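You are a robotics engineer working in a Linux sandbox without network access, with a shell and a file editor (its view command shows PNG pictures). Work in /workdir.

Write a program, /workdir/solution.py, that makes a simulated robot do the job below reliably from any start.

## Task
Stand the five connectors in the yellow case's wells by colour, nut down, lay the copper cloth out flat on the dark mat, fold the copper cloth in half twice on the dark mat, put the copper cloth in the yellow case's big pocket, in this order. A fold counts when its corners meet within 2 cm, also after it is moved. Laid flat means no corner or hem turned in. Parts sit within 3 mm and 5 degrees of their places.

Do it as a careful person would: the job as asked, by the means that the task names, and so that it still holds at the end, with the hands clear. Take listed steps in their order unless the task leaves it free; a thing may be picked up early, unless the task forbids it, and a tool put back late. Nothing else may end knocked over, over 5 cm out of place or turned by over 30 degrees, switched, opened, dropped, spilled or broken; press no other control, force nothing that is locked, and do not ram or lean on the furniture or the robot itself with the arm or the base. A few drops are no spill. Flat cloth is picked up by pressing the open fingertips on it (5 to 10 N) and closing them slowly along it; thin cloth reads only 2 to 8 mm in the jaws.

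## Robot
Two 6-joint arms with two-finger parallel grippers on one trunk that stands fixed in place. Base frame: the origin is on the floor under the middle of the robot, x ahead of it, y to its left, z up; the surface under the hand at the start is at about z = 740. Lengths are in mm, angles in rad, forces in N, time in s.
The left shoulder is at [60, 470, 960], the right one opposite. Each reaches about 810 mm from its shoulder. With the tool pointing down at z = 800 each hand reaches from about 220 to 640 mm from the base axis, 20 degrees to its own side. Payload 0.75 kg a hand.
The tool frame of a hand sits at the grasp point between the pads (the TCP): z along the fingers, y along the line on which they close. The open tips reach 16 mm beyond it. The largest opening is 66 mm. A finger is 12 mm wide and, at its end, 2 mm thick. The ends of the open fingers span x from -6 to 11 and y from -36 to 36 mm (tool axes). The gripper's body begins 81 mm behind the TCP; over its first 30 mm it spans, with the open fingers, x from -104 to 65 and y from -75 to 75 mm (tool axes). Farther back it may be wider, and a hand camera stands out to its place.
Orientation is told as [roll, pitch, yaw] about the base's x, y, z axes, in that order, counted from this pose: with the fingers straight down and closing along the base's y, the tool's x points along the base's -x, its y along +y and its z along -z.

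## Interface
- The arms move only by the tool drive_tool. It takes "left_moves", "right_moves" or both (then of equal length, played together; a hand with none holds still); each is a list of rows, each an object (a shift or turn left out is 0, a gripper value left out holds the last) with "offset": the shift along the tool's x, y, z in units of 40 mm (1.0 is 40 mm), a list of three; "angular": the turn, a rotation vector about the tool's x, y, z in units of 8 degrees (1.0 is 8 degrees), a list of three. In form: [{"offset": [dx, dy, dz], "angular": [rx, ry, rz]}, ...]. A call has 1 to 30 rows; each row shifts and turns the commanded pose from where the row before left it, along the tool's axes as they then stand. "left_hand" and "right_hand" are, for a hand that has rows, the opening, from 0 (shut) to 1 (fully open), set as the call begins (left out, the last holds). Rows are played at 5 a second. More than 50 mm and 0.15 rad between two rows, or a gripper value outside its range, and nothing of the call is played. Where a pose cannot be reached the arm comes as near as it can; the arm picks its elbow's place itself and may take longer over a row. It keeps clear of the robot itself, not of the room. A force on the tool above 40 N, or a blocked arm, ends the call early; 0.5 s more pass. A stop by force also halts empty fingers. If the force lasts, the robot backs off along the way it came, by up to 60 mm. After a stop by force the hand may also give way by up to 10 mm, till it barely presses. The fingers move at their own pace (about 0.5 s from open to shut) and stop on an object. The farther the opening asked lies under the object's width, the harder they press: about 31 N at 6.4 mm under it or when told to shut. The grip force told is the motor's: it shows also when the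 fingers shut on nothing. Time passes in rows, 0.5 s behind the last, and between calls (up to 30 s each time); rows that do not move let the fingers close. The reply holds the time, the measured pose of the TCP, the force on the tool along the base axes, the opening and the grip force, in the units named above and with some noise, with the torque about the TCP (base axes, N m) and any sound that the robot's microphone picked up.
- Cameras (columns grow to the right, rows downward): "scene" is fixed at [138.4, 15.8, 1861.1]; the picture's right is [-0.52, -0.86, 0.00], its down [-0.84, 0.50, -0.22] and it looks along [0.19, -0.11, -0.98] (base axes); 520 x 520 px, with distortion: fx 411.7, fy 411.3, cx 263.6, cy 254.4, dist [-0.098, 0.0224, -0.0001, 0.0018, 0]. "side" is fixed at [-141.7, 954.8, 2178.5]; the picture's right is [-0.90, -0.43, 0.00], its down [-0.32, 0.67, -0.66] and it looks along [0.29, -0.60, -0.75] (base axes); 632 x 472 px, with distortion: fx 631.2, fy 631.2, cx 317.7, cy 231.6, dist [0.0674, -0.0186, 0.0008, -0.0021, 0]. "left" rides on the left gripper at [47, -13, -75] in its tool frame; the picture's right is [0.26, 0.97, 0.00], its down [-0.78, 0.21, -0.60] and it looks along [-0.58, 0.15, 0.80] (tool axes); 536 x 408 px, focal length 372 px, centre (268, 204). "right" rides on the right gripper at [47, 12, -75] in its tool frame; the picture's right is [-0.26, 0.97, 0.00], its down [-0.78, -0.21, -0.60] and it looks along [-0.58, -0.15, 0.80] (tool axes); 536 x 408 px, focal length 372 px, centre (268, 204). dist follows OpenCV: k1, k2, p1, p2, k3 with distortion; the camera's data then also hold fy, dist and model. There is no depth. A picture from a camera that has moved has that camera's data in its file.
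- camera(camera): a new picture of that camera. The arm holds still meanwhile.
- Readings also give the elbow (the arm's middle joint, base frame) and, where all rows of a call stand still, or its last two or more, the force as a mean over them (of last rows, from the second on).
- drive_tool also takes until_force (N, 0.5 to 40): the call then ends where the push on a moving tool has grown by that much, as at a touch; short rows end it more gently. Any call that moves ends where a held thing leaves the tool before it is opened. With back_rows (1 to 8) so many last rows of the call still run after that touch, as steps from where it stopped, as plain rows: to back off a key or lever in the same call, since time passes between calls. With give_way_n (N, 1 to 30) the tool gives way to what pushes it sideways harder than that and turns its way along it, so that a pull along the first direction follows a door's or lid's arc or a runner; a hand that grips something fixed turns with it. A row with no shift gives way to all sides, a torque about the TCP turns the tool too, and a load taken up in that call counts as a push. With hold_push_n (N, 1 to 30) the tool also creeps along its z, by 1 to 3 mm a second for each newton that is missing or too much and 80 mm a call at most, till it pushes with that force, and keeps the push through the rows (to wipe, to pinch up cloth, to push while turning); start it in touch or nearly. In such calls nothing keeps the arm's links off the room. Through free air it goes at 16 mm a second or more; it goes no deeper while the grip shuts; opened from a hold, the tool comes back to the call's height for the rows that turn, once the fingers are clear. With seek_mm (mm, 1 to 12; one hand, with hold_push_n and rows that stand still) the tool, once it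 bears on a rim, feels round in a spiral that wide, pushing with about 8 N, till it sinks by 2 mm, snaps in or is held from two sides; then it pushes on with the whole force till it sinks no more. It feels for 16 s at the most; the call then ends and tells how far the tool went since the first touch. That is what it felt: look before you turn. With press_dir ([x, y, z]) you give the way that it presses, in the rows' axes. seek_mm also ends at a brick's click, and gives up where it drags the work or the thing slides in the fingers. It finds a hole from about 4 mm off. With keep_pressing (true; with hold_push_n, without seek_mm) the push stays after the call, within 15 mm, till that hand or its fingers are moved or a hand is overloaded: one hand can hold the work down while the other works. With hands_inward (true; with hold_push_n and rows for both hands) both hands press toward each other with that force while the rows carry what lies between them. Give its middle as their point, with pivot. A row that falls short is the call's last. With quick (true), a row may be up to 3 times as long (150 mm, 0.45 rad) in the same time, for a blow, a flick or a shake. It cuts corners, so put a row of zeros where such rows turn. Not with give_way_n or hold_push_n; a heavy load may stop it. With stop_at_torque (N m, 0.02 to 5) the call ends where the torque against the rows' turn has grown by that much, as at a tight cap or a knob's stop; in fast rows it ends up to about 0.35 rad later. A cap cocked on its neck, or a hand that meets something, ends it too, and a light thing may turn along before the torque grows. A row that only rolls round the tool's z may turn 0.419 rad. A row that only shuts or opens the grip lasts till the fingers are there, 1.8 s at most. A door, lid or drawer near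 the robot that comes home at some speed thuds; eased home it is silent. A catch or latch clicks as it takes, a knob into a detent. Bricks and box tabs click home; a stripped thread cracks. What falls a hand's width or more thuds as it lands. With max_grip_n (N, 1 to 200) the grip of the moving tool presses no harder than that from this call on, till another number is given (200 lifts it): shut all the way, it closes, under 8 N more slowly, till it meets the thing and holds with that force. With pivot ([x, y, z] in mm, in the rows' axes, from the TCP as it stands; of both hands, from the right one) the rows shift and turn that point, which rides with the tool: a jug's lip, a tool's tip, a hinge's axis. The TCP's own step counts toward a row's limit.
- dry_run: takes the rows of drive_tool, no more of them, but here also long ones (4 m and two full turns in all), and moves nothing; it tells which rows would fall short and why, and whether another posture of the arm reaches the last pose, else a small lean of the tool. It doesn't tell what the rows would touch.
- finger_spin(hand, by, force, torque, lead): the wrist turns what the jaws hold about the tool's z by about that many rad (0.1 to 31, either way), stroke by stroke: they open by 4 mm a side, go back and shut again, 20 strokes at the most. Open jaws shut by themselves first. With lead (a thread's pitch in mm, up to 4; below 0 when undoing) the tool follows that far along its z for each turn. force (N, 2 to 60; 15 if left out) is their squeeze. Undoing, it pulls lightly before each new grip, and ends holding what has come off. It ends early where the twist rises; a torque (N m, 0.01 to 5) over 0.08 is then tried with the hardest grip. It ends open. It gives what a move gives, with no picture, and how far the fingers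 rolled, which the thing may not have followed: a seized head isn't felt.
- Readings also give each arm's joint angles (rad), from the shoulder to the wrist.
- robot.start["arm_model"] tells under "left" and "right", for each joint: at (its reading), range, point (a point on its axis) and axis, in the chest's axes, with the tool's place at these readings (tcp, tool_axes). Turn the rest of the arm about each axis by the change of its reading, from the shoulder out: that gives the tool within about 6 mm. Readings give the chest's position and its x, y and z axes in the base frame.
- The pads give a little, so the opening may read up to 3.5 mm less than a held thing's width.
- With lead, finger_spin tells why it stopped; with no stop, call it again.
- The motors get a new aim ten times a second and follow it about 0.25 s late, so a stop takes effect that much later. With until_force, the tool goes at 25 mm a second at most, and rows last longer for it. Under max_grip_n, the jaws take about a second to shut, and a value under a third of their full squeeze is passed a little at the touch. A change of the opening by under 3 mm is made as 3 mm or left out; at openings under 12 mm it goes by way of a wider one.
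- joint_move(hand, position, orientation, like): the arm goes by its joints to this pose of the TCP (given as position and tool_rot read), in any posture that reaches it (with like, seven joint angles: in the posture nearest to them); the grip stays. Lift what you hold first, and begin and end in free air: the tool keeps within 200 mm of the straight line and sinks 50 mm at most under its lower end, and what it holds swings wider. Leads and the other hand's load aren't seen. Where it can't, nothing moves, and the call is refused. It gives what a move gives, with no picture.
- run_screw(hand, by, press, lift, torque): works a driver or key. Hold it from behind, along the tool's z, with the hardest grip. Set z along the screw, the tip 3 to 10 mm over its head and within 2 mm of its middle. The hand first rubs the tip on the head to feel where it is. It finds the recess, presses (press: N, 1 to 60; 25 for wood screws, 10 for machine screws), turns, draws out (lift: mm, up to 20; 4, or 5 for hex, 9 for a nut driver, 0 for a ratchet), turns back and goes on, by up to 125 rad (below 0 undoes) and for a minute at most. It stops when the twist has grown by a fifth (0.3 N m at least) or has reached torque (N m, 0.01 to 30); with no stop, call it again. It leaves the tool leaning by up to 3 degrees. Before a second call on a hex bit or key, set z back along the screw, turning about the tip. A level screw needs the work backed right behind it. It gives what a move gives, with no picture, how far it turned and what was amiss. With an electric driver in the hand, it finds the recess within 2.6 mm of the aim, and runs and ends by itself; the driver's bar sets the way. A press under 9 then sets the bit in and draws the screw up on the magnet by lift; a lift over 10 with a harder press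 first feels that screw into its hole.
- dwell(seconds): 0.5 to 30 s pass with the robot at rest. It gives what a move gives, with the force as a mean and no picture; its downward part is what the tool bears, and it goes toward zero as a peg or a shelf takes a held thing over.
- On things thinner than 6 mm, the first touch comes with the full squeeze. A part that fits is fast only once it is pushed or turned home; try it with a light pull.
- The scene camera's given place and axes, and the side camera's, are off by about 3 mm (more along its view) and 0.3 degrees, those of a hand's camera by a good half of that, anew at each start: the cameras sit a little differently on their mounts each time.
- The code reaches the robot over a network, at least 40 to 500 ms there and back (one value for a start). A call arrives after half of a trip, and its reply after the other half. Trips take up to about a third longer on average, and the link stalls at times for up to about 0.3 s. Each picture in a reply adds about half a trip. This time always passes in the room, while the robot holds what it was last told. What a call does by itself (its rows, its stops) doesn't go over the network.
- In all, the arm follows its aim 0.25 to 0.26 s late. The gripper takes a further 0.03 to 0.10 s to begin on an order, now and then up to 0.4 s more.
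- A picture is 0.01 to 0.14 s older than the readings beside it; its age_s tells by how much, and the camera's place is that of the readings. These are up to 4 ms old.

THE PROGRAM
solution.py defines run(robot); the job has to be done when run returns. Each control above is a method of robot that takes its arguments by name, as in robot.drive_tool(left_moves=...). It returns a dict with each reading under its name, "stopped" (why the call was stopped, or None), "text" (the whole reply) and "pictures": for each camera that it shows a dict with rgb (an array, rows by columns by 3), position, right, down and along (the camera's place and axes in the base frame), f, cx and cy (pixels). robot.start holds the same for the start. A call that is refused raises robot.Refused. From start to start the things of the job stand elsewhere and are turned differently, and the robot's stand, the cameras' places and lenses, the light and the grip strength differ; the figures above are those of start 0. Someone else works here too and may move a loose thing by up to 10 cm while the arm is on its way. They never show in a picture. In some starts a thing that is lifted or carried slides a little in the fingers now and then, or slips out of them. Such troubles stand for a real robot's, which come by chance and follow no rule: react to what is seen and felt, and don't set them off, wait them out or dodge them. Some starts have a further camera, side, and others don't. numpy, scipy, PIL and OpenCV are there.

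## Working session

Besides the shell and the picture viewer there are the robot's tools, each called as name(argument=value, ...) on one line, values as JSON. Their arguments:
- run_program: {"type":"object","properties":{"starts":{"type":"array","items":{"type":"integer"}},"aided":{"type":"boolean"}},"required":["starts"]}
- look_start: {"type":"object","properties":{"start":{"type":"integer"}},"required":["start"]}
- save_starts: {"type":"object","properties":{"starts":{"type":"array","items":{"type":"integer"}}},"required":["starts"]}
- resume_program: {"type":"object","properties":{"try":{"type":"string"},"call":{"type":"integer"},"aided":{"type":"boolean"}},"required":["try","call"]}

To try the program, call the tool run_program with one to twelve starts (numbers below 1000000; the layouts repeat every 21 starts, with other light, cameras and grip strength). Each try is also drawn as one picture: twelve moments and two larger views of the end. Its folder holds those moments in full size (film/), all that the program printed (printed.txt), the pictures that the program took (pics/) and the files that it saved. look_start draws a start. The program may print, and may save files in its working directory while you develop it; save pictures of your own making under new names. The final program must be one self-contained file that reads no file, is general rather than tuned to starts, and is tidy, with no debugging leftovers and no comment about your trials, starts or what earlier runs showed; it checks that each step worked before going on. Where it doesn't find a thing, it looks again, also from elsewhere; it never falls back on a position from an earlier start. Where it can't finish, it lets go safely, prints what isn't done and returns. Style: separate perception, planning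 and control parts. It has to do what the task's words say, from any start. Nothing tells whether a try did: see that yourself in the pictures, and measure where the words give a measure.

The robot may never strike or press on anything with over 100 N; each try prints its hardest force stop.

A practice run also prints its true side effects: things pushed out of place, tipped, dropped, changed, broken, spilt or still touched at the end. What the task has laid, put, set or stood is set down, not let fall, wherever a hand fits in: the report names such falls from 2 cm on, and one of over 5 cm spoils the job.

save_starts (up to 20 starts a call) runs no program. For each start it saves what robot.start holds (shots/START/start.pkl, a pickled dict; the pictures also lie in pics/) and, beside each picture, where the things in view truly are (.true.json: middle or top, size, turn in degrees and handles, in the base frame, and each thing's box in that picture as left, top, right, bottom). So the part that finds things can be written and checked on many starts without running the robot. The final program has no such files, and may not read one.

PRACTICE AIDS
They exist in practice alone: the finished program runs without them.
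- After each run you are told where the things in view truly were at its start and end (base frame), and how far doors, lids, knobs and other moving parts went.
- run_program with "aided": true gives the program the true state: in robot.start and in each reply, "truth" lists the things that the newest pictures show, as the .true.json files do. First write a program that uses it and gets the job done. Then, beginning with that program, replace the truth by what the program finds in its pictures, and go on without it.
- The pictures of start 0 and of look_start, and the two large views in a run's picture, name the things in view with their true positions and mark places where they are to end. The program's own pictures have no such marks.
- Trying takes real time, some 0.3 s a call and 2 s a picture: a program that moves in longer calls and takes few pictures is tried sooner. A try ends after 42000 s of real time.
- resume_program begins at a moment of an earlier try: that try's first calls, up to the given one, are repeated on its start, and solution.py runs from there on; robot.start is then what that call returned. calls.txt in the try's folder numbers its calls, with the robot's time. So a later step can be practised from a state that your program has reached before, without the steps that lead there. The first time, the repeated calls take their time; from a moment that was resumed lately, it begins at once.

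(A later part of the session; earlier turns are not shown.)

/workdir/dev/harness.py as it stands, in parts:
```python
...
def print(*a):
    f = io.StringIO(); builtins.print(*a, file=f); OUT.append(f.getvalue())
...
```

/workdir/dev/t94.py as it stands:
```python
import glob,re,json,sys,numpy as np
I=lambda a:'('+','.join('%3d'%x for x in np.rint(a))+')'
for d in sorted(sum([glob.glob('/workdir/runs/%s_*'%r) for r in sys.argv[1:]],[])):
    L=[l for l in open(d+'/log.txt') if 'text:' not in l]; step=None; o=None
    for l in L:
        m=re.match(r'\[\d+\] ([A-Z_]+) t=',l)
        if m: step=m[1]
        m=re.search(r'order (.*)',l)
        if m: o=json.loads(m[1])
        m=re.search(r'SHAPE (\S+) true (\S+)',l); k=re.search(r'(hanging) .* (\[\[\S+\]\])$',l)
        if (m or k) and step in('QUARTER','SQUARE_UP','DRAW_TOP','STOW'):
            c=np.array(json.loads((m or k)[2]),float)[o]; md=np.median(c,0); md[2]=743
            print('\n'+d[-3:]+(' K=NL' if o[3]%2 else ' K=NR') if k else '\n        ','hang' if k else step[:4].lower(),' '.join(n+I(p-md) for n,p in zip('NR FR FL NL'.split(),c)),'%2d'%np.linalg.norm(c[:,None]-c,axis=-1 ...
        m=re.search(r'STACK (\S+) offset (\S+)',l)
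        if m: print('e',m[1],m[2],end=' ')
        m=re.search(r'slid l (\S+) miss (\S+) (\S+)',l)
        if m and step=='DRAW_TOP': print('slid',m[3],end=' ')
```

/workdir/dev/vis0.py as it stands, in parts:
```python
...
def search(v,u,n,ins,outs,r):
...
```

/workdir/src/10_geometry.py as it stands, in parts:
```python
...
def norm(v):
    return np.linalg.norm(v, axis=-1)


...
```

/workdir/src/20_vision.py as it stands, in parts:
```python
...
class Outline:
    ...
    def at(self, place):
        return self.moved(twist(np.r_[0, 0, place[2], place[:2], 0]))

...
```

```bash
cd /workdir/dev; for d in ../runs/065_* ../runs/07[01]_*; do echo -n "${d: -12} "; head -c 600 $d/printed.txt | tr '\n' ' ' | cut -c1-330; echo; done; python3 t94.py 070 071
```

```text
065_start132    87 s: seat white   125 s: seat blue   156 s: seat orange   192 s: seat red   225 s: seat green   268 s: open_out: the cloth covers 21% of its size   440 s: lay_again: the cloth covers 94% of its size   502 s: corners cut off by 1.6, 0.5, 2.1, 2.3 mm   502 s: halve: the cloth covers 100% of its size   567 s: corners 5.0 and 8.

065_start133    80 s: seat white   135 s: seat blue   175 s: seat orange   214 s: seat red   232 s: the hand was stopped on its way   311 s: seat green   440 s: the green connector does not go into its well   486 s: stand_up red   520 s: stand_up red   548 s: stand_up red   578 s: stand_up red   607 s: stand_up red   635 s: stand_up red   66

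065_start134    92 s: seat white   131 s: seat blue   172 s: seat orange   207 s: seat red   244 s: seat green   286 s: open_out: the cloth covers 19% of its size   420 s: lay_again: the cloth covers 74% of its size   474 s: lay_again: the cloth covers 71% of its size   540 s: corners cut off by 1.6, 0.5, 3.3, 1.6 mm   540 s: halve: the clot

065_start135    92 s: seat white   129 s: seat blue   188 s: seat orange   235 s: seat red   251 s: the hand was stopped on its way   262 s: seat green   310 s: seat red   362 s: open_out: the cloth covers 22% of its size   513 s: open_out: the cloth covers 48% of its size   656 s: corners cut off by 0.5, 0.5, 9.7, 0.5 mm   656 s: smooth: th

065_start136   104 s: seat white   159 s: seat blue   207 s: seat orange   252 s: seat red   297 s: seat green   358 s: open_out: the cloth covers 20% of its size   524 s: corners cut off by 2.5, 10.1, 1.0, 1.7 mm   524 s: smooth: the cloth covers 100% of its size   573 s: corners cut off by 2.6, 12.9, 0.9, 1.7 mm   573 s: lay_again: the clo

065_start137    88 s: seat white   123 s: seat blue   166 s: seat orange   200 s: seat red   235 s: seat green   276 s: open_out: the cloth covers 20% of its size   416 s: corners cut off by 0.0, 15.3, 0.6, 3.8 mm   416 s: smooth: the cloth covers 101% of its size   458 s: corners cut off by 0.5, 13.1, 0.8, 2.7 mm   458 s: lay_again: the clo

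065_start138    88 s: seat white   128 s: seat blue   142 s: the hand was stopped on its way   164 s: seat orange   200 s: seat red   234 s: seat green   283 s: seat blue   325 s: open_out: the cloth covers 19% of its size   503 s: open_out: the cloth covers 48% of its size   574 s: no second corner shows   580 s: fetch: the cloth covers 32%

065_start139   101 s: seat white   151 s: seat blue   189 s: seat orange   230 s: seat red   271 s: seat green   335 s: open_out: the cloth covers 19% of its size   479 s: lay_again: the cloth covers 95% of its size   551 s: corners cut off by 9.4, 1.7, 0.5, 3.0 mm   551 s: smooth: the cloth covers 103% of its size   597 s: corners cut off b

065_start140    86 s: seat white   124 s: seat blue   158 s: seat orange   195 s: seat red   236 s: seat green   284 s: open_out: the cloth covers 18% of its size   424 s: corners cut off by 2.0, 8.8, 1.3, 10.2 mm   424 s: smooth: the cloth covers 102% of its size   486 s: corners cut off by 2.4, 1.7, 0.8, 16.6 mm   486 s: lay_again: the clo

065_start141   104 s: seat white   128 s: the hand was stopped on its way   152 s: seat blue   207 s: seat orange   250 s: seat red   296 s: seat green   345 s: seat white   362 s: the hand was stopped on its way   441 s: seat white   441 s: the white connector is out of reach   522 s: seat white   522 s: the white connector is out of reach 

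065_start142    89 s: seat white   137 s: seat blue   176 s: seat orange   212 s: seat red   253 s: seat green   292 s: open_out: the cloth covers 18% of its size   486 s: lay_again: the cloth covers 84% of its size   538 s: lay_again: the cloth covers 87% of its size   590 s: lay_again: the cloth covers 99% of its size   653 s: corners cut 

065_start143    88 s: seat white   124 s: seat blue   163 s: seat orange   204 s: seat red   237 s: seat green   278 s: open_out: the cloth covers 18% of its size   416 s: corners cut off by 2.6, 1.3, 2.9, 1.5 mm   416 s: halve: the cloth covers 103% of its size   460 s: corners 8.7 and 3.9 mm apart   460 s: quarter: the cloth covers 53% of 

070_start144 V0 21 O D 40 D 43 S 44 L 73 A L 93 A L 96 A L 88 A L 98 B 98 At L 99 TIME t795 

070_start145 V0 18 O D 32 D 38 S 48 L 93 A L 99 F1 51 (19) e18 F2 25 (17) FQ g9 27 (24) e25 Dt 27 (19) e19 G D 32 O TIME t771 

070_start146 V1 21 O D 38 S 45 L 100 F1 51 (12) e9 F2 27 (23) FQ g7 27 (19) e11 W g5 26 (19) W g18 25 (20) e10 END0 t518 

070_start147 V1 19 O D 31 D 37 S 52 L 86 A L 99 B 95 F1 50 (13) e12 F2 26 (25) FQ g5 27 (20) e18 Dt 26 (19) e4 W g6 26 (19) e20 G 17 O D 22 TIME t801 

070_start148 V1 21 O D 34 S 41 L 99 F1 51 (15) e10 F2 ! 12 (44) G D 18 O D 36 S 37 L 87 A L 98 F1 50 (6) e8 F2 t 27 (52) FQ g7 28 (56) e58 TIME t769 

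070_start149 V1 23 O D 42 S 45 L 99 B 94 An L 100 B 97 An L 98 B 98 An L 99 B 98 An L 99 B 98 An L 100 TIME t765 

070_start150 V1 17 O D 36 D 35 S 49 L 99 F1 50 (9) e9 F2 27 (53) FQ g6 28 (49) e43 Dt 27 (48) e40 Dt 27 (48) e39 Dt 27 (49) e39 G 20 O D 34 D 52 S 51 TIME t765 

070_start151 V1 24 O D 49 D 34 S 50 L ! 24 O D 54 S 47 L 89 A L 96 B 97 A L 98 B 99 F1 50 (21) e16 G D 34 O TIME t762 

070_start152 V1 19 O D 32 D 35 S 49 L 95 A L 99 B 100 F1 50 (22) e14 G D 37 O D 40 S 49 L 95 B 98 An L 97 B 100 An L 98 TIME t800 

070_start153 V0 21 O D 45 S 68 L 98 F1 51 (10) e7 F2 27 (58) FQ g9 27 (48) e27 Dt 25 (43) e8 W g6 26 (26) W g17 26 (28) e29 G 19 O D 36 D 35 D 53 TIME t794 

070_start154 V1 19 O D 45 D 45 S 43 L 89 A L 97 A L 99 A L 100 B 100 F1 52 (19) e4 F2 27 (32) FQ g6 27 (31) e19 Dt 27 (23) e28 G 20 O D 34 TIME t780 

070_start155 V1 20 O D 35 S 48 L 48 O D 47 S 51 L 99 B 97 At L 99 B 100 F1 53 (21) e26 G D 36 O D 38 S 48 TIME t766 

071_start156 V0 23 O D 42 S 49 L 94 F1 50 (10) e6 F2 27 (26) FQ g9 27 (32) e24 Dt 28 (32) e22 Dt 28 (36) e20 Dt 30 (48) e21 G D 38 O D 46 S 45 L 95 A TIME t658 

071_start157 V1 21 O D 44 S ! 31 O D 24 D 19 D 25 ! 25 G D 25 O D 46 S 47 L 95 B 98 At L 98 B 100 TIME t646 

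071_start158 V0 22 O D 41 S 48 L 97 B 96 At L 98 B 99 F1 50 (12) e8 F2 27 (32) FQ g6 27 (22) e7 W g6 26 (15) e10 END0 t546 

071_start159 V1 21 O D 41 S 48 L 96 F1 51 (20) G D 33 O D 32 D 46 D 44 S 50 L 99 F1 50 (14) e11 F2 27 (22) TIME t688 

071_start160 V1 22 O D 36 S 42 L 97 F1 50 (26) e9 G D 36 O D 39 S 56 L 98 B 99 At L 96 A L 100 B 99 TIME t675 

071_start161 V0 19 O D 32 S 26 ! 27 O D 28 D 28 S 50 L 73 A L 97 B 100 At L 99 A L 95 B 97 At TIME t641 

071_start162 V1 19 O D 39 S 45 L 95 F1 55 (38) G D 33 O D 55 S 52 L 98 F1 51 (12) e6 F2 25 (12) TIME t642 

071_start163 V1 19 O D 36 D 32 D 38 S 57 L 95 A L ! 20 O D ! 24 O D 41 S 49 L 98 B 99 A L 100 B 100 At TIME t655 

071_start164 V1 19 O D 44 S 45 L 99 F1 51 (12) e9 F2 27 (23) FQ g8 27 (27) e23 Dt 28 (20) e16 Dt 27 (22) e10 G D 42 O D 54 S 56 L 99 B 100 TIME t669 

071_start165 V1 21 O D 39 S 63 L 99 F1 52 (12) e9 F2 27 (24) FQ g8 26 (23) e24 Dt 27 (26) e21 Dt 28 (43) G D 40 O D 56 S 54 TIME t668 

071_start166 V0 18 O D 39 S 43 L 100 B 99 At L 98 F1 52 (23) e4 G D 28 O D 39 S 45 L ! 22 O D 37 D 38 S 47 TIME t662 

071_start167 V0 21 O D 42 S 53 L 81 A L 98 B 100 A L 100 F1 51 (10) e21 F2 26 (22) FQ g8 27 (28) e29 Dt 27 (27) e19 G D 28 O D 38 TIME t662 


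145 K=NR hang NR(  8,-34, 33) FR(  0, -4, 13) FL(  0,  4, 13) NL( -4,  6, 21) 43 
         quar NR( -4,-12,  0) FR(  4,  1,  0) FL(  2,  3,  4) NL( -2, -1,  3) 16 
         squa NR( -3, -6,  0) FR(  6,  6,  0) FL(  2,  6,  6) NL( -2,-16,  4) 23 e 24.6 [4,16] slid [-3,-1,-2] 
         draw NR( -2, -7,  0) FR(  6,  7,  0) FL(  2, 10,  5) NL( -4, -8,  3) 19 e 19.3 [6,8] 
146 K=NL hang NR(  2,-17, 18) FR(  6,  0, 11) FL( -2,  0,  9) NL( -4, 30, 28) 48 
         quar NR( 11, -7,  0) FR(  5,  0,  2) FL( -9,  4,  1) NL( -5,  0, 11) 22 
         squa NR(  8,  1,  0) FR(  3,  2,  5) FL( -7, -1,  3) NL( -3, -8, 13) 19 e 10.8 [-8,7] 
         stow NR(  6,  1,  2) FR(  3,  2,  7) FL( -7, -1,  6) NL( -3, -8, 16) 18 
         stow NR(  6,  0,  3) FR(  4,  2,  8) FL( -8,  0,  8) NL( -4,-10, 17) 19 e 10.5 [-5,8] 
147 K=NL hang NR(-14,-26,  4) FR( -4, 16,  8) FL(  4, -4,  0) NL( 10,  4,  0) 43 
         quar NR( -4,-14,  0) FR( -6, -8,  5) FL(  4, 10,  1) NL( 10,  8,  3) 25 
         squa NR( -2, -6,  0) FR( -4, -7, 11) FL(  2, 11,  4) NL(  8,  6,  8) 20 e 18.4 [-11,-3] slid [5,3,-2] 
         draw NR( -2, -8,  0) FR( -4, -7,  7) FL(  2, 10,  2) NL(  4,  7,  5) 18 e 3.9 [-3,2] 
         stow NR( -4, -7,  2) FR( -6, -6, 11) FL(  4,  8,  5) NL(  8,  6,  7) 18 e 20.2 [-6,-10] 
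         quar NR(  0,-12,  2) FR(  0,-10,  1) FL( -2, 10,  0) NL(  8, 30,  0) 43 
148 K=NR hang NR( 21,-17,  8) FR(  1,  0, 16) FL( -1,  0, 22) NL(-25, 10, 53) 69 
         quar NR(  7,  7,  5) FR(  5, -1,  3) FL( -5,  1,  0) NL(-26,-33,  0) 52 
         squa NR(  6,  8,  6) FR(  4,  0,  4) FL( -4,  0,  3) NL(-24,-38,  2) 55 e 57.8 [18,21] 
150 K=NL hang NR(-20,-12, 34) FR(  0,  2, 48) FL(  2, -2, 13) NL(  0, 34, 27) 51 
         quar NR(-22,-20,  0) FR( -6,-30,  3) FL(  6, 20,  0) NL( 12, 20,  6) 53 
         squa NR(-22,-12,  0) FR( -7,-28,  4) FL(  7, 18,  0) NL( 13, 12,  6) 49 e 43.1 [-20,-8] slid [6,2,-1] 
         draw NR(-16,-14,  0) FR( -4,-30,  2) FL(  6, 18,  2) NL(  4, 14,  8) 47 e 39.5 [-9,-9] slid [5,3,-2] 
         draw NR(-16,-14,  0) FR( -2,-30,  2) FL(  6, 17,  0) NL(  2, 14,  7) 47 e 39.1 [-7,-11] slid [4,2,-2] 
         draw NR(-16,-14,  0) FR( -2,-30,  2) FL(  6, 18,  0) NL(  2, 14,  5) 48 e 38.6 [-6,-13] 
153 K=NL hang NR(-28,-20, 30) FR(-14,-12, 17) FL( 20, 12, 12) NL( 14, 20, 32) 60 
         quar NR(-10,-46,  7) FR(-14, -4,  0) FL( 12,  8,  1) NL( 10,  4,  4) 58 
         squa NR(-12,-36,  0) FR(-14, -2,  0) FL( 12,  6,  1) NL( 12,  2,  6) 48 e 26.6 [-26,-4] slid [-2,1,-4] 
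         draw NR(  0,-36,  2) FR( -2, -2,  0) FL( 14,  5,  1) NL(  0,  2,  4) 43 e 7.6 [0,-3] 
         stow NR(-10, -8,  2) FR( -6,  0,  3) FL( 12,  4,  6) NL(  6,  0, 11) 26 
         stow NR(-10,-12,  3) FR( -6, -4,  5) FL( 12,  6,  8) NL(  6,  4, 13) 28 e 29.3 [-5,-7] 
154 K=NR hang NR(  4,-56, 34) FR( -4,-12, 22) FL( 10, 13, 29) NL( -4, 12, 27) 69 
         quar NR(-10,-10,  0) FR( -8,  2,  2) FL( 20, -2,  6) NL(  8, 12,  4) 31 
         squa NR(-10, -3,  0) FR( -8,  4,  4) FL( 20, -2, 10) NL(  8,  2,  9) 30 e 19.1 [-16,2] slid [8,4,0] 
         draw NR( -3, -9,  0) FR( -5,  0,  1) FL( 16,  0,  9) NL(  3,  3,  8) 22 e 28.5 [1,5] 
156 K=NL hang NR(  4,-10, 16) FR(  9,  2, 18) FL( -4, -2, 18) NL( -4, 18, 39) 37 
         quar NR(  4, -4,  0) FR( 14,  4,  6) FL( -4,  4,  4) NL( -4,-12, 16) 26 
         squa NR(  4, -4,  0) FR( 14,  4,  6) FL( -4,  4,  4) NL( -4,-20, 16) 31 e 23.9 [-12,20] slid [2,2,-2] 
         draw NR(  8,-10,  0) FR( 14, 11,  4) FL( -8, 10,  3) NL( -8,-11, 15) 32 e 22.4 [-9,20] slid [0,0,-2] 
         draw NR( 10,-18,  0) FR( 14,  7,  2) FL(-10, 11,  2) NL(-12, -7, 15) 35 e 20.1 [-7,18] slid [0,0,-3] 
         draw NR( 13,-24,  0) FR( 16,  2,  0) FL(-13, 16,  0) NL(-15, -2, 12) 47 e 21.1 [-2,20] 
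158 K=NR hang NR(  0,-19, 32) FR( -4,  0, 20) FL( 18,  0, 20) NL(  0,  9, 25) 28 
         quar NR(  2,-28,  0) FR( -7, -2,  0) FL(  5,  4,  1) NL( -2,  2,  7) 32 
         squa NR(  4,-18,  0) FR( -8,  0,  1) FL(  4,  4,  2) NL( -4,  0,  9) 22 e 7.2 [-6,1] 
         stow NR( -6, -3,  2) FR( -3, -1,  3) FL(  8,  2,  4) NL(  3,  1, 11) 15 e 10.4 [-8,-2] 
159 K=NL hang NR( -6,-12, 22) FR( -4,-10, 18) FL(  8, 10, 14) NL(  4, 24, 28) 37 
         quar NR( -7,-12,  0) FR( -2,  0,  0) FL(  2,  8,  3) NL(  4,  0, 15) 21 
162 K=NR hang NR(  3,-28, 19) FR( -3, -8, 22) FL( -4,  8, 25) NL(  5, 22, 25) 51 
         quar NR(  0, -1,  0) FR(  0,  0,  1) FL( -2,  1,  2) NL(  4,  0, 11) 11 
164 K=NL hang NR(  0,-17, 23) FR(  4, -9, 24) FL(  0,  9, 22) NL(  0, 23, 36) 42 
         quar NR(  8,  2,  1) FR(  6,  0,  3) FL( -6,  0,  1) NL( -8,-12, 13) 23 
         squa NR(  7,  2,  1) FR(  6,  0,  2) FL( -6,  0,  2) NL( -7,-18, 13) 27 e 22.6 [-1,22] slid [-4,-1,0] 
         draw NR(  8,  0,  0) FR(  8,  0,  2) FL( -8, 10,  0) NL(-12, -6,  5) 20 e 16.1 [3,15] slid [-3,-1,-1] 
         draw NR(  8, -2,  0) FR(  8, -1,  2) FL( -8, 11,  0) NL(-12,  1,  6) 22 e 9.9 [2,9] 
165 K=NL hang NR(  3,-28, 17) FR( -3, -2, 17) FL( -3,  2, 17) NL( 17, 18, 21) 48 
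         quar NR( -2, -8,  0) FR(  2,  0,  0) FL( -8,  0,  1) NL( 14,  2, 12) 23 
         squa NR( -2, -4,  0) FR(  2,  4,  1) FL( -6,  2,  1) NL( 14, -2, 12) 23 e 23.8 [-23,6] slid [1,3,-3] 
         draw NR(  8, -5,  0) FR(  1,  0,  1) FL(-17,  1,  0) NL( -1,  0, 12) 25 e 20.8 [-20,2] slid [-7,1,-2] 
         draw NR( 24, -2,  0) FR( 17,  3,  1) FL(-19,  2,  0) NL(-17, -4,  8) 43 
167 K=NL hang NR( 11,-22, 17) FR( 10,-12, 23) FL(-10, 14, 23) NL(-11, 12, 41) 46 
         quar NR( 10,  2,  0) FR(  8,  0,  2) FL( -8,  0,  6) NL( -8,-10,  3) 21 
         squa NR(  7,  3,  0) FR(  7,  2,  2) FL( -8, -2,  7) NL( -7,-21,  0) 27 e 28.5 [10,20] slid [-3,-1,-2] 
         draw NR(  8, -2,  0) FR(  8,  3,  1) FL( -8,  2,  5) NL(-11,-16,  0) 26 e 19.3 [5,7] 
```

```bash
cd /workdir/dev; ls ../runs | cut -c1-3 | uniq -c | tail -22 | tr '\n' ' '; echo; for d in ../runs/06[0-9]_*; do if grep -q " W " $d/printed.txt 2>/dev/null; then echo -n "${d: -12} "; head -c 900 $d/printed.txt | tr '\n' ' ' | grep -o "F2 [^G]*W[^G]*" | tr '\n' '|'; echo; fi; done; ls ../runs/065_start132; for d in ../runs/065_*; do echo "${d: -3} $(tail -4 $d/printed.txt | tr '\n' ' ' | cut -c1-260)"; done
```

```text
      1 052       1 053       1 054      12 055      12 056      12 057      12 058      12 059      12 060      12 061      12 062      12 063      12 064      12 065       1 066       1 067       1 068       1 069      12 070      12 071      12 072      12 073 
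/060_start85 F2 26 (23) FQ 26 (21) W 26 (22) END1 t407| |
/060_start86 F2 26 (22) FQ 26 (17) W 26 (18) END1 t479| |
/060_start87 F2 27 (26) FQ 26 (18) W 26 (14) END1 t513| t513 |
/060_start89 F2 27 (17) FQ 27 (20) W 27 (22) END1 t529| t529 |
/060_start90 F2 25 (21) FQ 26 (18) W 26 (19) END1 t439| |
/060_start92 F2 26 (22) FQ 27 (21) W 27 (24) END1 t430| |
/060_start94 F2 27 (25) FQ 27 (22) W 28 (23) END1 t440| |
/060_start95 F2 t 25 (45) FQ 27 (63) W 27 (65) END1 t520| t520 |
061_start100 F2 27 (18) (14/18) Df(14/19) Dt(16/16) Je(10/12) Dn(11/13) W (20/21) Dt(21/22) Dt(15/17) t597 |
061_start101 F2 26 (18) (12/18) Je(8/16) Jf(8/16) Dt(12/15) P(11/16) W (21/24) Dt(22/26) Dt(16/31) t615 |
061_start103 F2 27 (30) (30/30) Df(30/30) Dt(35/35) Je(31/31) Dn(43/43) W (45/45) t636 |
061_start104 F2 26 (34) (33/34) Df(32/33) Dt(29/30) Je(28/29) Dn(28/29) W (52/53) Dt(53/53) Dt(37/37) t599 |
061_start107 F2 27 (18) (17/18) Df(20/21) Dt(15/15) Je(13/13) Dn(13/14) W (5/9) Dt(4/8) Dt(4/8) t535 |
/061_start96 F2 28 (37) (37/37) Je(34/34) Jf(33/33) Dt(14/14) P(15/15) W (18/19) t631 |
/061_start97 F2 27 (18) (17/18) P(13/13) Jf(13/13) Je(11/11) Dt(8/8) W (19/19) Dt(19/19) Dt(14/15) t576 |
/061_start98 F2 26 (19) (19/19) Df(20/20) Dt(18/18) Je(15/17) Dn(17/19) W (8/8) t602 |
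/061_start99 F2 28 (20) (20/20) P(14/14) Jf(14/14) Je(13/15) Dt(13/14) W (16/18) Dt(17/19) Dt(16/18) t549 |
062_start110 F2 26 (13) FQ g4 27 (12) e15 Dt 26 (9) e4 W g7 26 (6) e4 END1 t502| t502 |
062_start116 F2 t 27 (19) FQ g4 27 (19) e23 Dt 26 (18) e10 W g4 27 (20) e10 END1 t456| |
062_start118 F2 26 (17) FQ g5 26 (14) e7 W g4 27 (9) e4 END1 t505| t505 |
064_start128 F2 26 (12) FQ g4 27 (8) e6 W g7 26 (9) e6 END1 t609 |
calls.txt
film.png
printed.txt
solution.py
132   705 s: corners 13.8 mm apart, the top one off by [ -2. -12.]   705 s: stow: the cloth covers 26% of its size   750 s: corners 8.3 mm apart, the top one off by [ 3. -8.]   753 s: done 
133  1461 s: lay_again: the cloth covers 96% of its size  1514 s: lay_again: the cloth covers 101% of its size  1567 s: lay_again: the cloth covers 97% of its size  1620 s: not done: the green connector is not in its well; the red connector is not in its well; the
134  1490 s: corners 7.7 and 20.5 mm apart  1490 s: fetch: the cloth covers 54% of its size  1536 s: open_out: the cloth covers 28% of its size  1660 s: not done: the cloth does not lie folded twice in the pocket 
135  1784 s: corners 24.7 mm apart, the top one off by [ -1. -22.]  1784 s: stow: the cloth covers 26% of its size  1832 s: corners 23.8 mm apart, the top one off by [ -3. -22.]  1836 s: not done: a corner of the cloth was turned in; the corners of the first fold 
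136  1318 s: corners 15.8 mm apart, the top one off by [  7. -14.]  1318 s: stow: the cloth covers 26% of its size  1372 s: corners 15.5 mm apart, the top one off by [11. -9.]  1376 s: done 
137  1500 s: corners 17.2 mm apart, the top one off by [ -2. -16.]  1500 s: fetch: the cloth covers 28% of its size  1540 s: open_out: the cloth covers 32% of its size  1683 s: not done: the cloth does not lie folded twice in the pocket 
138  1758 s: corners 18.8 mm apart, the top one off by [ -5. -10.]  1758 s: stow: the cloth covers 26% of its size  1804 s: corners 9.1 mm apart, the top one off by [-1. -8.]  1807 s: not done: the corners of the second fold do not meet 
139  1837 s: corners 14.0 mm apart, the top one off by [  7. -12.]  1837 s: stow: the cloth covers 27% of its size  1890 s: corners 14.5 mm apart, the top one off by [  7. -13.]  1894 s: not done: a corner of the cloth was turned in 
140   860 s: corners 8.6 mm apart, the top one off by [ 7. -2.]   860 s: stow: the cloth covers 27% of its size   904 s: corners 10.1 mm apart, the top one off by [ 9. -4.]   907 s: done 
141  1480 s: halve: the cloth covers 105% of its size  1534 s: corners 2.6 and 15.6 mm apart  1534 s: fetch: the cloth covers 54% of its size  1604 s: not done: the white connector is not in its well; the cloth does not lie folded twice in the pocket 
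142  1337 s: corners 11.0 mm apart, the top one off by [ 6. -9.]  1337 s: stow: the cloth covers 27% of its size  1383 s: corners 7.9 mm apart, the top one off by [ 4. -7.]  1386 s: done 
143   596 s: corners 7.9 mm apart, the top one off by [7. 2.]   596 s: stow: the cloth covers 27% of its size   642 s: corners 7.1 mm apart, the top one off by [ 6. -1.]   645 s: done 
```

```bash
cd /workdir/runs; for s in 156 167 162; do grep -v 'text:' 071_start$s/log.txt | awk '/HALVE/{p=1} /SQUARE_UP/{p=0} p' | tail -32 | cut -c1-200; echo; done
```

```text
[117] HALVE t=210 
   [120] hems l[0,-1] r[0,1] [[274,-162,743],[545,-183,754],[598,118,744],[279,155,752]]
   [128] touch 42 l miss[-1,1,1] at[436,128] yaw -97 lean 0 r miss[-2,-2,-1] at[396,-166] yaw 83 lean 0
   [130] gaps [2.1, 0.0] at ['[436,127,2][0,0]', '[396,-163,-1][0,0]'] 
   [139] touch 46 r miss[-2,-2,-1] at[396,-167] yaw 83 lean 0
   [141] gaps [2.0] at ['[397,-164,-1][0,0]'] 
   [143] hanging ['[267,130,155]', '[270,-171,155]'] [[273,-181,755],[283,-169,756],[279,145,751],[253,142,754]]
[151] SHAPE 0.521/0.5 true [[327,-181,743],[334,-176,743],[329,147,743],[328,144,753]]
      frame [[312,-182],[483,-176],[483,138],[318,148]] [171,315,165,331] ['Tip([324,-176],-153,f13)', 'Tip([327,142],141,f10)']
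      MEET 10 
   [154] ABOVE left [318.4,148.4] [-67.8,73.5]
   [154] ABOVE right [312.2,-182.2] [-70.2,-71.2]
  277 s: corners 5.7 and 4.0 mm apart
   [157] STRIP 5.7 L [-1,-3,10] R [-7,-5,0]
  277 s: quarter: the cloth covers 52% of its size
[157] QUARTER t=277 
   [160] hems l[-1,0] [[327,-181,743],[334,-176,743],[329,147,743],[328,144,753]]
   [166] touch 42 l miss[0,-2,3] at[329,-17] yaw -1 lean 24
   [168] slid l [346,-15] miss [0,-2,3] [2,-2,3]
   [171] hems l[0,0] [[326,-176,743],[334,-176,743],[328,146,743],[325,137,753]]
   [177] touch 42 l miss[1,-1,1] at[328,-16] yaw -1 lean 24
   [179] gaps [2.5] at ['[333,-19,6][25,-1]'] 
   [182] lifted [337,-17,20] lower held [[317,-159,743],[325,-159,743],[314,125,743],[316,123,753]]
   [184] hems r[-2,0] [[317,-158,743],[325,-158,743],[314,125,743],[316,123,753]]
   [190] touch 44 r miss[2,0,1] at[476,-21] yaw -1 lean 10
   [192] gaps [6.9] at ['[481,-20,2][12,1]'] 
   [194] hanging ['[320,159,166]', '[467,155,154]'] [[316,166,759],[321,178,761],[308,174,761],[308,194,782]]
[202] SHAPE 0.277/0.27 true [[316,42,743],[327,50,749],[308,50,747],[309,34,759]]
      frame [[315,-122],[479,-106],[476,63],[306,53]] [165,169,170,175] ['Tip([323,-115],-136,f10)', 'Tip([469,57],40,f9)']
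      MEET 26 
  355 s: square_up: the cloth covers 28% of its size

[237] HALVE t=382 
   [240] hems l[0,0] r[0,1] [[261,-154,752],[584,-155,743],[577,163,743],[256,157,743]]
   [248] touch 42 l miss[-1,0,0] at[415,158] yaw -89 lean 0 r miss[-1,0,0] at[424,-148] yaw 91 lean 0
   [250] gaps [2.1, 2.2] at ['[415,157,1][0,0]', '[423,-146,-1][0,0]'] 
   [252] hanging ['[267,134,155]', '[266,-174,156]'] [[243,-181,756],[251,-179,760],[267,138,749],[266,135,751]]
[260] SHAPE 0.526/0.51 true [[328,-177,761],[327,-183,753],[331,140,748],[330,141,750]]
      frame [[319,-187],[485,-182],[489,138],[320,145]] [166,320,170,332] ['Tip([329,-179],-145,f13)', 'Tip([328,140],147,f10)']
      MEET 10 
   [263] ABOVE left [319.7,145.1] [-69.1,72.3]
   [263] ABOVE right [318.7,-186.7] [-69.8,-71.6]
  428 s: corners 4.6 and 20.8 mm apart
   [266] STRIP 20.8 L [-1,1,2] R [1,6,8]
  428 s: quarter: the cloth covers 53% of its size
[266] QUARTER t=428 
   [269] hems l[-1,0] [[328,-177,761],[327,-183,753],[331,140,748],[330,141,750]]
   [275] touch 42 l miss[2,-1,3] at[335,-20] yaw -0 lean 24
   [277] slid l [350,-19] miss [2,-1,3] [-1,-1,3]
   [280] hems l[-2,0] [[326,-172,760],[329,-182,756],[331,140,748],[329,137,749]]
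   [286] touch 42 l miss[1,-2,1] at[330,-21] yaw -0 lean 24
   [288] gaps [2.2] at ['[334,-23,6][25,-1]'] 
   [291] lifted [337,-21,23] lower held [[321,-158,759],[317,-163,751],[315,117,746],[315,117,748]]
   [293] hems r[2,0] [[321,-158,759],[317,-163,751],[315,117,747],[315,117,748]]
   [299] touch 44 r miss[1,1,1] at[483,-23] yaw -0 lean 7
   [301] gaps [2.4] at ['[487,-26,0][7,0]'] 
   [303] hanging ['[318,158,166]', '[472,155,153]'] [[326,132,760],[325,142,766],[305,168,766],[304,165,784]]
[311] SHAPE 0.276/0.26 true [[332,49,743],[331,48,745],[314,47,749],[314,37,746]]
      frame [[315,-111],[481,-109],[494,61],[313,52]] [165,171,182,163] ['Tip([476,52],26,f21)', 'Tip([322,-103],-128,f11)']
      MEET 22 
  506 s: square_up: the cloth covers 28% of its size

  503 s: corners cut off by 0.1, 3.3, 2.6, 1.1 mm
  503 s: halve: the cloth covers 102% of its size
   order [3, 0, 1, 2]
[251] HALVE t=503 
   [254] hems l[0,-1] r[0,0] [[598,-175,743],[597,141,752],[283,148,747],[276,-172,749]]
   [262] touch 42 l miss[-1,-1,0] at[442,140] yaw -91 lean 0 r miss[-3,-2,0] at[437,-161] yaw 89 lean 0
   [264] gaps [2.2, 2.2] at ['[441,138,1][0,0]', '[440,-158,-1][0,0]'] 
   [266] hanging ['[267,130,156]', '[268,-171,155]'] [[257,-178,753],[270,134,755],[251,138,753],[245,-180,754]]
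[274] SHAPE 0.514/0.51 true [[327,-186,750],[328,137,743],[328,138,755],[326,-184,755]]
      frame [[319,-183],[484,-177],[484,138],[317,146]] [165,316,167,329] ['Tip([327,138],144,f12)', 'Tip([329,-178],-151,f11)']
      MEET 12 
   [277] ABOVE left [316.8,145.8] [-69.4,72.0]
   [277] ABOVE right [319.3,-183.0] [-69.2,-72.2]
  557 s: corners 4.5 and 6.4 mm apart
   [280] STRIP 6.4 L [0,1,12] R [-1,2,5]
  557 s: quarter: the cloth covers 51% of its size
[280] QUARTER t=557 
   [283] hems l[-1,0] [[327,-186,750],[328,137,743],[328,138,755],[326,-184,755]]
   [289] touch 42 l miss[1,-2,3] at[332,-18] yaw -0 lean 24
   [292] slid l [348,-17] miss [1,-2,3] [0,-3,3]
   [295] hems l[-2,0] [[327,-185,751],[329,137,743],[324,129,754],[327,-182,756]]
   [301] touch 42 l miss[0,-1,1] at[327,-17] yaw -0 lean 24
   [303] gaps [2.6] at ['[333,-22,6][25,-1]'] 
   [306] lifted [335,-20,22] lower held [[317,-165,749],[319,113,743],[317,112,753],[318,-168,754]]
   [308] hems r[-4,0] [[317,-164,749],[319,113,743],[317,112,753],[318,-168,754]]
   [314] touch 44 r miss[1,2,1] at[475,-19] yaw -0 lean 9
   [316] gaps [7.8] at ['[480,-22,1][9,0]'] 
   [318] hanging ['[319,159,167]', '[467,159,158]'] [[318,147,765],[317,164,768],[326,178,768],[324,127,762]]
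[326] SHAPE 0.255/0.25 true [[328,47,744],[326,48,745],[331,47,754],[327,46,743]]
      frame [[320,-107],[483,-109],[487,51],[322,56]] [163,160,165,163] ['Tip([327,-98],-124,f11)']
      MEET 12 
  643 s: square_up: the cloth covers 26% of its size
```

```bash
cd /workdir/dev; cat > t105.py <<'E'
import glob,re,json,sys,numpy as np
np.set_printoptions(suppress=True,precision=1,linewidth=220)
R=[]
J=lambda s:np.array(json.loads(s),float)
for d in sorted(glob.glob('/workdir/runs/0[567][0-9]_*')):
    if int(d.split('/')[-1][:3])<55: continue
    try: L=[l for l in open(d+'/log.txt') if 'text:' not in l]
    except: continue
    step=None; r=None; c=F=None; flat=None
    for l in L:
        m=re.match(r'\[\d+\] ([A-Z_]+) t=',l)
        if m:
            step=m[1]
            if step=='HALVE':
                mm=c.mean(0); o=[int(np.argmax((c[:,:2]-mm[:2])@dd)) for dd in ((-1,-1),(1,-1),(1,1),(-1,1))]
            r=dict(run=d.split('/')[-1],o=o,strip=c[o],F=F,gaps=[],touch=[]) if step=='QUARTER' else None
        m=re.search(r'SHAPE (\S+) true (\S+)',l)
        if m:
            c=J(m[2])
            if r is not None and 'hang' in r: r['end']=c[o]; R.append(r); r=None
        m=re.search(r'frame (\S+)',l)
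        if m: F=J(m[1])
        if r is None: continue
        m=re.search(r"gaps \[(\S+)\] at \['(\[\S+?\])",l)
        if m: r['gaps'].append((float(m[1]),J(m[2])))
        m=re.search(r"touch \d+ (.) miss\S+ at(\S+)",l)
        if m: r['touch'].append((m[1],J(m[2])))
        m=re.search(r"lifted (\S+) (lower held|TOP ONLY) (\S+)",l)
        if m: r['lift']=J(m[3])[o]; r['liftat']=J(m[1]); r['n']=r.get('n',0)+1
        m=re.search(r"hanging \['(\S+)', '(\S+)'\] (\S+)",l)
        if m: r['hang']=J(m[3])[o]; r['hands']=J(m[1]),J(m[2])
import pickle; pickle.dump(R,open('f2.pkl','wb'))
dx=lambda c:(c[2,0]+c[3,0]-c[0,0]-c[1,0])/2
for r in R:
    if 'lift' not in r: continue
    s=r['strip']; F=r['F']; gl,gr=r['gaps'][-2] if len(r['gaps'])>1 else r['gaps'][0],r['gaps'][-1]
    tl=[t for t in r['touch'] if t[0]=='l'][-1][1]; tr=[t for t in r['touch'] if t[0]=='r'][-1][1]
    nm=(s[1,1]+s[2,1])/2; fm=(F[1,1]+F[2,1])/2
    ang=np.degrees(np.arctan2(s[2,0]-s[1,0],s[2,1]-s[1,1]))
    e=r['end']
    print(r['run'][:3],r['run'][9:].rjust(3),'KNL' if r['o'][3]%2 else 'KNR','n%d g%d'%(r['n'],len(r['gaps'])),'gap %.1f %.1f'%(gl[0],gr[0]),'L %3.0f %3.0f R %3.0f %3.0f'%(tl[1]-nm,gl[1][1]-nm,tr[1]-fm,gr[1][1]-fm),'ang %4.1f'%ang,'liftdx %3.0f liftdy %3.0f'%(dx(r['lift'])-dx(s),(r['lift'][1,1]+r['lift'][2,1])/2-r['liftat'][1]),'| hang dx %3.0f'%dx(r['hang']),'end dx %3.0f (low %3.0f top %3.0f) dy %3.0f'%(dx(e),e[2,0]-e[1,0],e[3,0]-e[0,0],e[2,1]-e[1,1]),'max %2.0f'%np.linalg.norm(e[:,None]-e,axis=-1).max())
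E
python3 t105.py
```

```text
059  72 KNL n1 g2 gap 2.6 6.7 L  -8 -10 R   2   3 ang  0.9 liftdx  -7 liftdy   0 | hang dx  16 end dx  20 (low  17 top  24) dy   9 max 29
059  73 KNL n1 g2 gap 1.9 8.4 L  -2  -4 R   1   2 ang  0.0 liftdx  -9 liftdy  -6 | hang dx   4 end dx  13 (low  11 top  15) dy   9 max 22
059  74 KNR n1 g2 gap 2.3 7.6 L   0  -4 R   2   1 ang  1.3 liftdx  -8 liftdy  -6 | hang dx  -4 end dx   2 (low   1 top   3) dy   0 max 19
059  76 KNL n1 g2 gap 3.2 8.2 L  -2  -6 R   1   5 ang  4.9 liftdx -10 liftdy   1 | hang dx  21 end dx  16 (low  16 top  17) dy   7 max 20
059  77 KNL n1 g2 gap 2.2 4.4 L  -8 -10 R   0   2 ang -0.9 liftdx  -8 liftdy   1 | hang dx   3 end dx  -2 (low  -9 top   5) dy   5 max 18
059  77 KNR n1 g2 gap 2.2 2.2 L  -5  -7 R   2   2 ang -0.7 liftdx  -3 liftdy   0 | hang dx  -0 end dx   0 (low  10 top  -9) dy   9 max 26
059  79 KNL n1 g2 gap 2.5 6.1 L  -2  -6 R  -0   2 ang  0.5 liftdx  -6 liftdy  -0 | hang dx   4 end dx   4 (low   3 top   5) dy   8 max 26
059  80 KNL n1 g2 gap 1.9 4.3 L  -6  -7 R   0   4 ang -0.4 liftdx -16 liftdy  -4 | hang dx  12 end dx   8 (low   5 top  11) dy   6 max 29
059  82 KNL n1 g2 gap 2.2 2.2 L  -3  -6 R   0   2 ang -0.4 liftdx  -4 liftdy  -0 | hang dx  -4 end dx   4 (low   4 top   4) dy   5 max 27
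059  83 KNL n1 g2 gap 3.2 7.2 L  -6  -7 R   2   2 ang  0.4 liftdx  -4 liftdy   0 | hang dx  14 end dx   7 (low   0 top  14) dy  17 max 24
060  84 KNL n1 g2 gap 3.3 8.1 L  -3  -7 R   2   0 ang -0.7 liftdx  -7 liftdy  -2 | hang dx  36 end dx  28 (low  24 top  31) dy   8 max 35
060  85 KNL n1 g2 gap 3.6 7.5 L  -4  -8 R   2   3 ang -1.2 liftdx  -8 liftdy  -4 | hang dx  10 end dx   5 (low  -4 top  14) dy   5 max 23
060  86 KNL n1 g2 gap 3.1 2.2 L  -6  -9 R   2  -2 ang  0.9 liftdx  -8 liftdy  -0 | hang dx  -1 end dx  -0 (low -11 top  10) dy   2 max 22
060  87 KNR n1 g2 gap 3.6 2.8 L   2   1 R   2   2 ang -0.4 liftdx  -0 liftdy  -4 | hang dx   0 end dx  10 (low   8 top  13) dy   4 max 26
060  89 KNL n1 g2 gap 2.2 6.8 L  -6 -11 R   4   4 ang -0.2 liftdx -14 liftdy  -2 | hang dx  17 end dx  12 (low  11 top  12) dy  10 max 17
060  90 KNL n1 g2 gap 4.6 2.4 L  -4  -8 R   0  -2 ang -0.5 liftdx  -6 liftdy  -4 | hang dx   0 end dx   4 (low  -3 top  12) dy   6 max 21
060  92 KNL n1 g2 gap 2.2 7.2 L  -6  -4 R   2   4 ang -1.1 liftdx  -0 liftdy  -0 | hang dx   6 end dx   8 (low   5 top  10) dy   0 max 22
060  93 KNL n1 g2 gap 2.9 7.7 L  -7 -10 R   0   4 ang  0.2 liftdx  -7 liftdy   1 | hang dx  36 end dx  28 (low  27 top  29) dy   7 max 36
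060  94 KNL n1 g2 gap 3.1 7.8 L   0  -3 R   0   1 ang -1.1 liftdx  -8 liftdy  -5 | hang dx  22 end dx  14 (low  11 top  17) dy   4 max 25
060  95 KNL n2 g3 gap 2.3 6.7 L  -9 -12 R   2   4 ang  1.8 liftdx -15 liftdy   1 | hang dx   6 end dx  -4 (low  14 top -23) dy   4 max 45
061 100 KNL n1 g2 gap 2.3 7.2 L  -4  -4 R  -4  -1 ang  0.0 liftdx   0 liftdy   1 | hang dx   6 end dx  12 (low  12 top  12) dy   6 max 18
061 101 KNL n1 g2 gap 3.5 2.2 L  -4  -8 R  -2   0 ang  0.7 liftdx  -5 liftdy  -0 | hang dx  20 end dx   7 (low   6 top   8) dy   8 max 18
061 102 KNL n1 g3 gap 0.0 10.4 L  -8 -10 R  -2  -2 ang -2.6 liftdx  -2 liftdy   8 | hang dx -28 end dx -40 (low -45 top -34) dy  15 max 47
061 103 KNL n1 g2 gap 2.3 8.6 L -14 -20 R  -6  -6 ang -5.6 liftdx  -6 liftdy   6 | hang dx -18 end dx -24 (low -29 top -18) dy   4 max 30
061 104 KNR n1 g3 gap 0.0 9.6 L  -2  -6 R  -3  -3 ang  0.4 liftdx  -6 liftdy  -4 | hang dx  10 end dx   2 (low   5 top  -2) dy   6 max 34
061 105 KNL n1 g2 gap 2.4 7.8 L  -6 -10 R  -5  -2 ang -0.4 liftdx  -4 liftdy   2 | hang dx  22 end dx  16 (low  17 top  14) dy   2 max 25
061 106 KNR n1 g2 gap 1.9 9.1 L   6   4 R  -5  -6 ang  3.5 liftdx  -6 liftdy -10 | hang dx  21 end dx  18 (low  18 top  17) dy -12 max 24
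061 107 KNL n1 g2 gap 3.7 2.7 L  -4  -8 R  -2  -6 ang -0.5 liftdx  -8 liftdy  -4 | hang dx  -3 end dx -14 (low -13 top -15) dy   4 max 18
061  96 KNL n1 g2 gap 3.7 2.0 L  -5  -7 R  -4  -2 ang -0.2 liftdx  -8 liftdy  -4 | hang dx  32 end dx  26 (low  21 top  32) dy  10 max 37
061  97 KNL n1 g2 gap 2.1 6.3 L  -2  -2 R  -4   2 ang -0.4 liftdx  -4 liftdy  -4 | hang dx  14 end dx  13 (low  10 top  16) dy   6 max 18
061  98 KNL n1 g2 gap 3.1 2.2 L  -9  -9 R  -6  -4 ang -0.2 liftdx  -7 liftdy   3 | hang dx  -1 end dx  -4 (low  -9 top   2) dy   3 max 19
061  99 KNL n1 g2 gap 2.8 1.8 L  -5  -9 R  -5  -4 ang  0.5 liftdx  -8 liftdy  -4 | hang dx  18 end dx   8 (low   8 top   9) dy  18 max 20
062 108 KNR n1 g3 gap 9.0 7.8 L   3  -8 R   2  -2 ang  0.7 liftdx   1 liftdy   1 | hang dx  -3 end dx  -9 (low -42 top  24) dy  67 max 144
062 109 KNL n1 g3 gap 3.5 5.4 L  -7  -9 R   2   3 ang -3.9 liftdx  -2 liftdy   4 | hang dx  12 end dx   6 (low  -7 top  20) dy  22 max 27
062 110 KNL n1 g2 gap 4.2 7.4 L  -6  -8 R   1   3 ang -0.7 liftdx  -6 liftdy  -0 | hang dx  28 end dx   6 (low   4 top   8) dy   3 max 13
062 111 KNR n1 g2 gap 3.1 8.5 L   0  -3 R   1   0 ang  0.7 liftdx  -6 liftdy  -4 | hang dx   1 end dx   0 (low  -2 top   3) dy   5 max 15
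062 112 KNL n1 g2 gap 3.6 5.9 L  -2  -6 R  -1   2 ang  0.0 liftdx  -8 liftdy  -3 | hang dx  20 end dx  18 (low  13 top  24) dy  12 max 28
062 113 KNR n1 g2 gap 4.0 2.0 L  10   6 R   0  -4 ang  2.7 liftdx  -3 liftdy -11 | hang dx  -8 end dx   0 (low  14 top -13) dy -12 max 33
062 114 KNR n1 g2 gap 1.9 6.5 L   2  -0 R   2   0 ang  1.5 liftdx  -9 liftdy  -4 | hang dx  -4 end dx   4 (low  -4 top  11) dy  -5 max 23
062 115 KNR n1 g2 gap 2.6 7.0 L  -0  -4 R   1  -1 ang  0.0 liftdx  -4 liftdy  -8 | hang dx   9 end dx   9 (low   4 top  14) dy  -6 max 24
062 116 KNL n2 g3 gap 2.1 7.7 L -10 -12 R   0   2 ang -0.7 liftdx  -0 liftdy   0 | hang dx  10 end dx   8 (low   7 top   8) dy   8 max 19
062 118 KNR n1 g2 gap 6.7 9.2 L   2   0 R   3  -2 ang  1.2 liftdx  -7 liftdy  -6 | hang dx   4 end dx   7 (low   8 top   6) dy   1 max 17
062 119 KNR n1 g2 gap 2.7 2.0 L   4   2 R   2   3 ang  2.4 liftdx -11 liftdy  -6 | hang dx  -1 end dx  -0 (low   1 top  -2) dy  -6 max 21
064 120 KNR n1 g2 gap 3.1 9.1 L  -8 -12 R  -2  -1 ang  0.9 liftdx -10 liftdy  -1 | hang dx   4 end dx   8 (low   8 top   8) dy   4 max 15
064 128 KNR n1 g2 gap 2.2 7.6 L   0  -4 R   2  -0 ang  0.9 liftdx -12 liftdy  -7 | hang dx  -8 end dx  -2 (low  -5 top   0) dy   3 max 12
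064 130 KNL n1 g2 gap 2.6 8.3 L  -0  -8 R   0   1 ang -0.4 liftdx -12 liftdy  -1 | hang dx   2 end dx  26 (low  14 top  37) dy   2 max 46
070 145 KNR n1 g2 gap 2.9 9.3 L  -0  -2 R  -2  -2 ang -1.1 liftdx   1 liftdy  -0 | hang dx  -6 end dx   0 (low  -3 top   3) dy   2 max 17
070 146 KNL n1 g2 gap 3.6 9.0 L  -1  -3 R  -2  -2 ang  0.2 liftdx  -0 liftdy  -1 | hang dx  -8 end dx -15 (low -14 top -16) dy   4 max 23
070 147 KNL n1 g2 gap 1.8 7.0 L   2  -3 R  -4   4 ang -0.9 liftdx  -2 liftdy   4 | hang dx  16 end dx  11 (low   9 top  13) dy  18 max 25
070 148 KNR n2 g3 gap 2.5 9.0 L   4   4 R  -0  -4 ang -0.7 liftdx  -5 liftdy  -4 | hang dx -24 end dx -22 (low -10 top -33) dy   2 max 52
070 150 KNL n1 g2 gap 3.1 8.1 L   4   0 R  -2  -0 ang -0.4 liftdx -10 liftdy  -6 | hang dx  12 end dx  22 (low  11 top  34) dy  51 max 53
070 153 KNL n1 g2 gap 3.1 8.7 L  -2  -4 R  -2   0 ang -1.4 liftdx  -7 liftdy  -5 | hang dx  38 end dx  22 (low  25 top  19) dy  13 max 58
070 154 KNR n1 g2 gap 2.5 3.5 L   4   0 R  -2  -2 ang  2.4 liftdx   2 liftdy  -4 | hang dx   2 end dx  24 (low  28 top  19) dy  -4 max 32
071 156 KNL n1 g2 gap 2.5 6.9 L  -2  -4 R  -2  -1 ang -0.9 liftdx  -4 liftdy   0 | hang dx -10 end dx -13 (low -19 top  -7) dy   0 max 26
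071 158 KNR n1 g2 gap 3.6 7.5 L  -2  -4 R  -2  -2 ang  0.7 liftdx  -4 liftdy  -2 | hang dx  11 end dx   4 (low  12 top  -4) dy   5 max 32
071 159 KNL n1 g2 gap 3.2 5.6 L  -2  -5 R   0   0 ang  0.4 liftdx  -6 liftdy  -2 | hang dx  12 end dx   8 (low   4 top  11) dy   7 max 22
071 162 KNR n1 g2 gap 2.6 7.8 L   8   2 R   0  -2 ang  0.2 liftdx  -1 liftdy  -6 | hang dx   0 end dx   1 (low  -2 top   4) dy   1 max 12
071 164 KNL n1 g2 gap 2.2 6.2 L  -4  -6 R  -0   0 ang -0.9 liftdx  -4 liftdy  -1 | hang dx  -2 end dx -14 (low -13 top -15) dy   1 max 23
071 165 KNL n1 g2 gap 2.7 7.5 L  -8  -6 R   0   6 ang  0.5 liftdx  -6 liftdy   0 | hang dx   7 end dx   3 (low  -9 top  15) dy   1 max 24
071 167 KNL n1 g2 gap 2.2 2.4 L   0  -2 R  -1  -4 ang  0.7 liftdx  -7 liftdy  -2 | hang dx -21 end dx -18 (low -17 top -18) dy  -1 max 22
```

```bash
cd /workdir/runs; grep -v 'text:' 071_start164/log.txt | awk '/OPEN_OUT/{p=1} /HALVE/{p=0} p' | head -48 | cut -c1-200; cat ../dev/c8.py | head -5
```

```text
[40] OPEN_OUT t=71 
   located l[0,1] rise 0
   [53] touch 38 l miss[-2,1,1] at[414,151] yaw -53 lean 2
   [56] gaps [1.8] at ['[429,159,-1][1,0]'] [[481,358,755],[448,268,741],[426,163,754],[493,313,741]]
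   took {l:Tip([407,143],-143,f8)}
[56] DRAW_OUT t=91 [448,246] 340
[60] SHAPE 0.435/0.44 true [[216,-46,742],[367,75,760],[335,379,784],[370,134,742]]
   located r[-5,0] rise 2
   [72] touch 38 r miss[-1,1,-4] at[212,-31] yaw -15 lean 21
   [75] gaps [1.8] at ['[216,-14,-3][-20,6]'] [[223,-14,740],[367,76,758],[334,380,783],[370,135,742]]
   took {r:Tip([216,-45],-104,f5)}
[75] LAY_TRIANGLE t=125
[84] SHAPE 0.459/0.45 true [[541,-191,764],[369,14,747],[575,214,741],[339,16,743]]
   located l[2,2] rise 2
   [98] touch 38 l miss[-1,0,1] at[350,16] yaw -94 lean 2
   [101] gaps [2.0] at ['[363,14,2][1,1]'] [[542,-191,764],[369,14,743],[573,214,741],[362,12,759]]
   took {l:Tip([340,16],176,f4)}
   [101] FACE 1 2.0 1.8
[101] LAY_BY_EDGE t=169
[112] SHAPE 1.028/0.99 true [[277,-222,743],[594,-213,743],[600,99,743],[276,93,751]]
      frame [[275,-230],[601,-217],[605,103],[276,97]] [326,320,329,327] ['Tip([282,-221],-129,f11)', 'Tip([594,-211],-39,f9)']
   [115] BLUNT 2.8 [605,103] short 6 z 0 sides [312,324]
   [115] BLUNT 1.9 [601,-217] short 7 z 0 sides [312,317]
   [119] BLUNT 1.0 [276,97] short 3 z 8 sides [315,324]
   [119] BLUNT 4.8 [275,-230] short 7 z 0 sides [315,317]
  216 s: corners cut off by 4.8, 1.9, 2.8, 1.0 mm
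  216 s: halve: the cloth covers 103% of its size
   order [0, 1, 2, 3]
[272] OPEN_OUT t=484 
   located l[1,1] rise 0
   [284] touch 38 l miss[-1,3,-2] at[276,72] yaw -20 lean 2
   [287] gaps [2.5] at ['[282,86,2][1,1]'] [[382,240,748],[283,86,744],[334,149,742],[333,312,757]]
   took {l:Tip([272,58],-110,f3)}
[287] DRAW_OUT t=503 [323,216] 340
[291] SHAPE 0.524/0.54 true [[215,147,754],[343,382,774],[303,133,741],[404,-27,746]]
   located r[0,3] rise 4
   [303] touch 38 r miss[1,1,-1] at[404,-13] yaw 2 lean 2
   [306] gaps [2.2] at ['[405,4,-2][0,1]'] [[215,147,754],[340,383,773],[303,133,741],[404,5,751]]
   took {r:Tip([403,-26],-87,f3)}
[306] LAY_TRIANGLE t=538
[315] SHAPE 0.592/0.56 true [[309,15,755],[550,211,753],[365,14,743],[540,-184,771]]
   located l[1,2] rise 6
   [327] touch 38 l miss[-2,0,-1] at[320,15] yaw -86 lean 2
   [330] gaps [2.0] at ['[335,15,2][1,1]'] [[334,22,756],[545,211,752],[365,14,743],[541,-185,771]]
   took {l:Tip([311,14],-176,f5)}
   [330] FACE 1 2.0 2.2
[330] LAY_BY_EDGE t=578
[342] SHAPE 1.037/0.99 true [[272,97,749],[586,83,755],[588,-228,744],[274,-214,747]]
ORDER=[[0,1,2,3]]
def _order(self,shape):
    c=corners_now(self.job)
    if c is None: return
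    m=c.mean(0); ORDER[0]=[int(np.argmax((c[:,:2]-m[:2])@d)) for d in ((-1,-1),(1,-1),(1,1),(-1,1))]; print('   order',ORDER[0])
```

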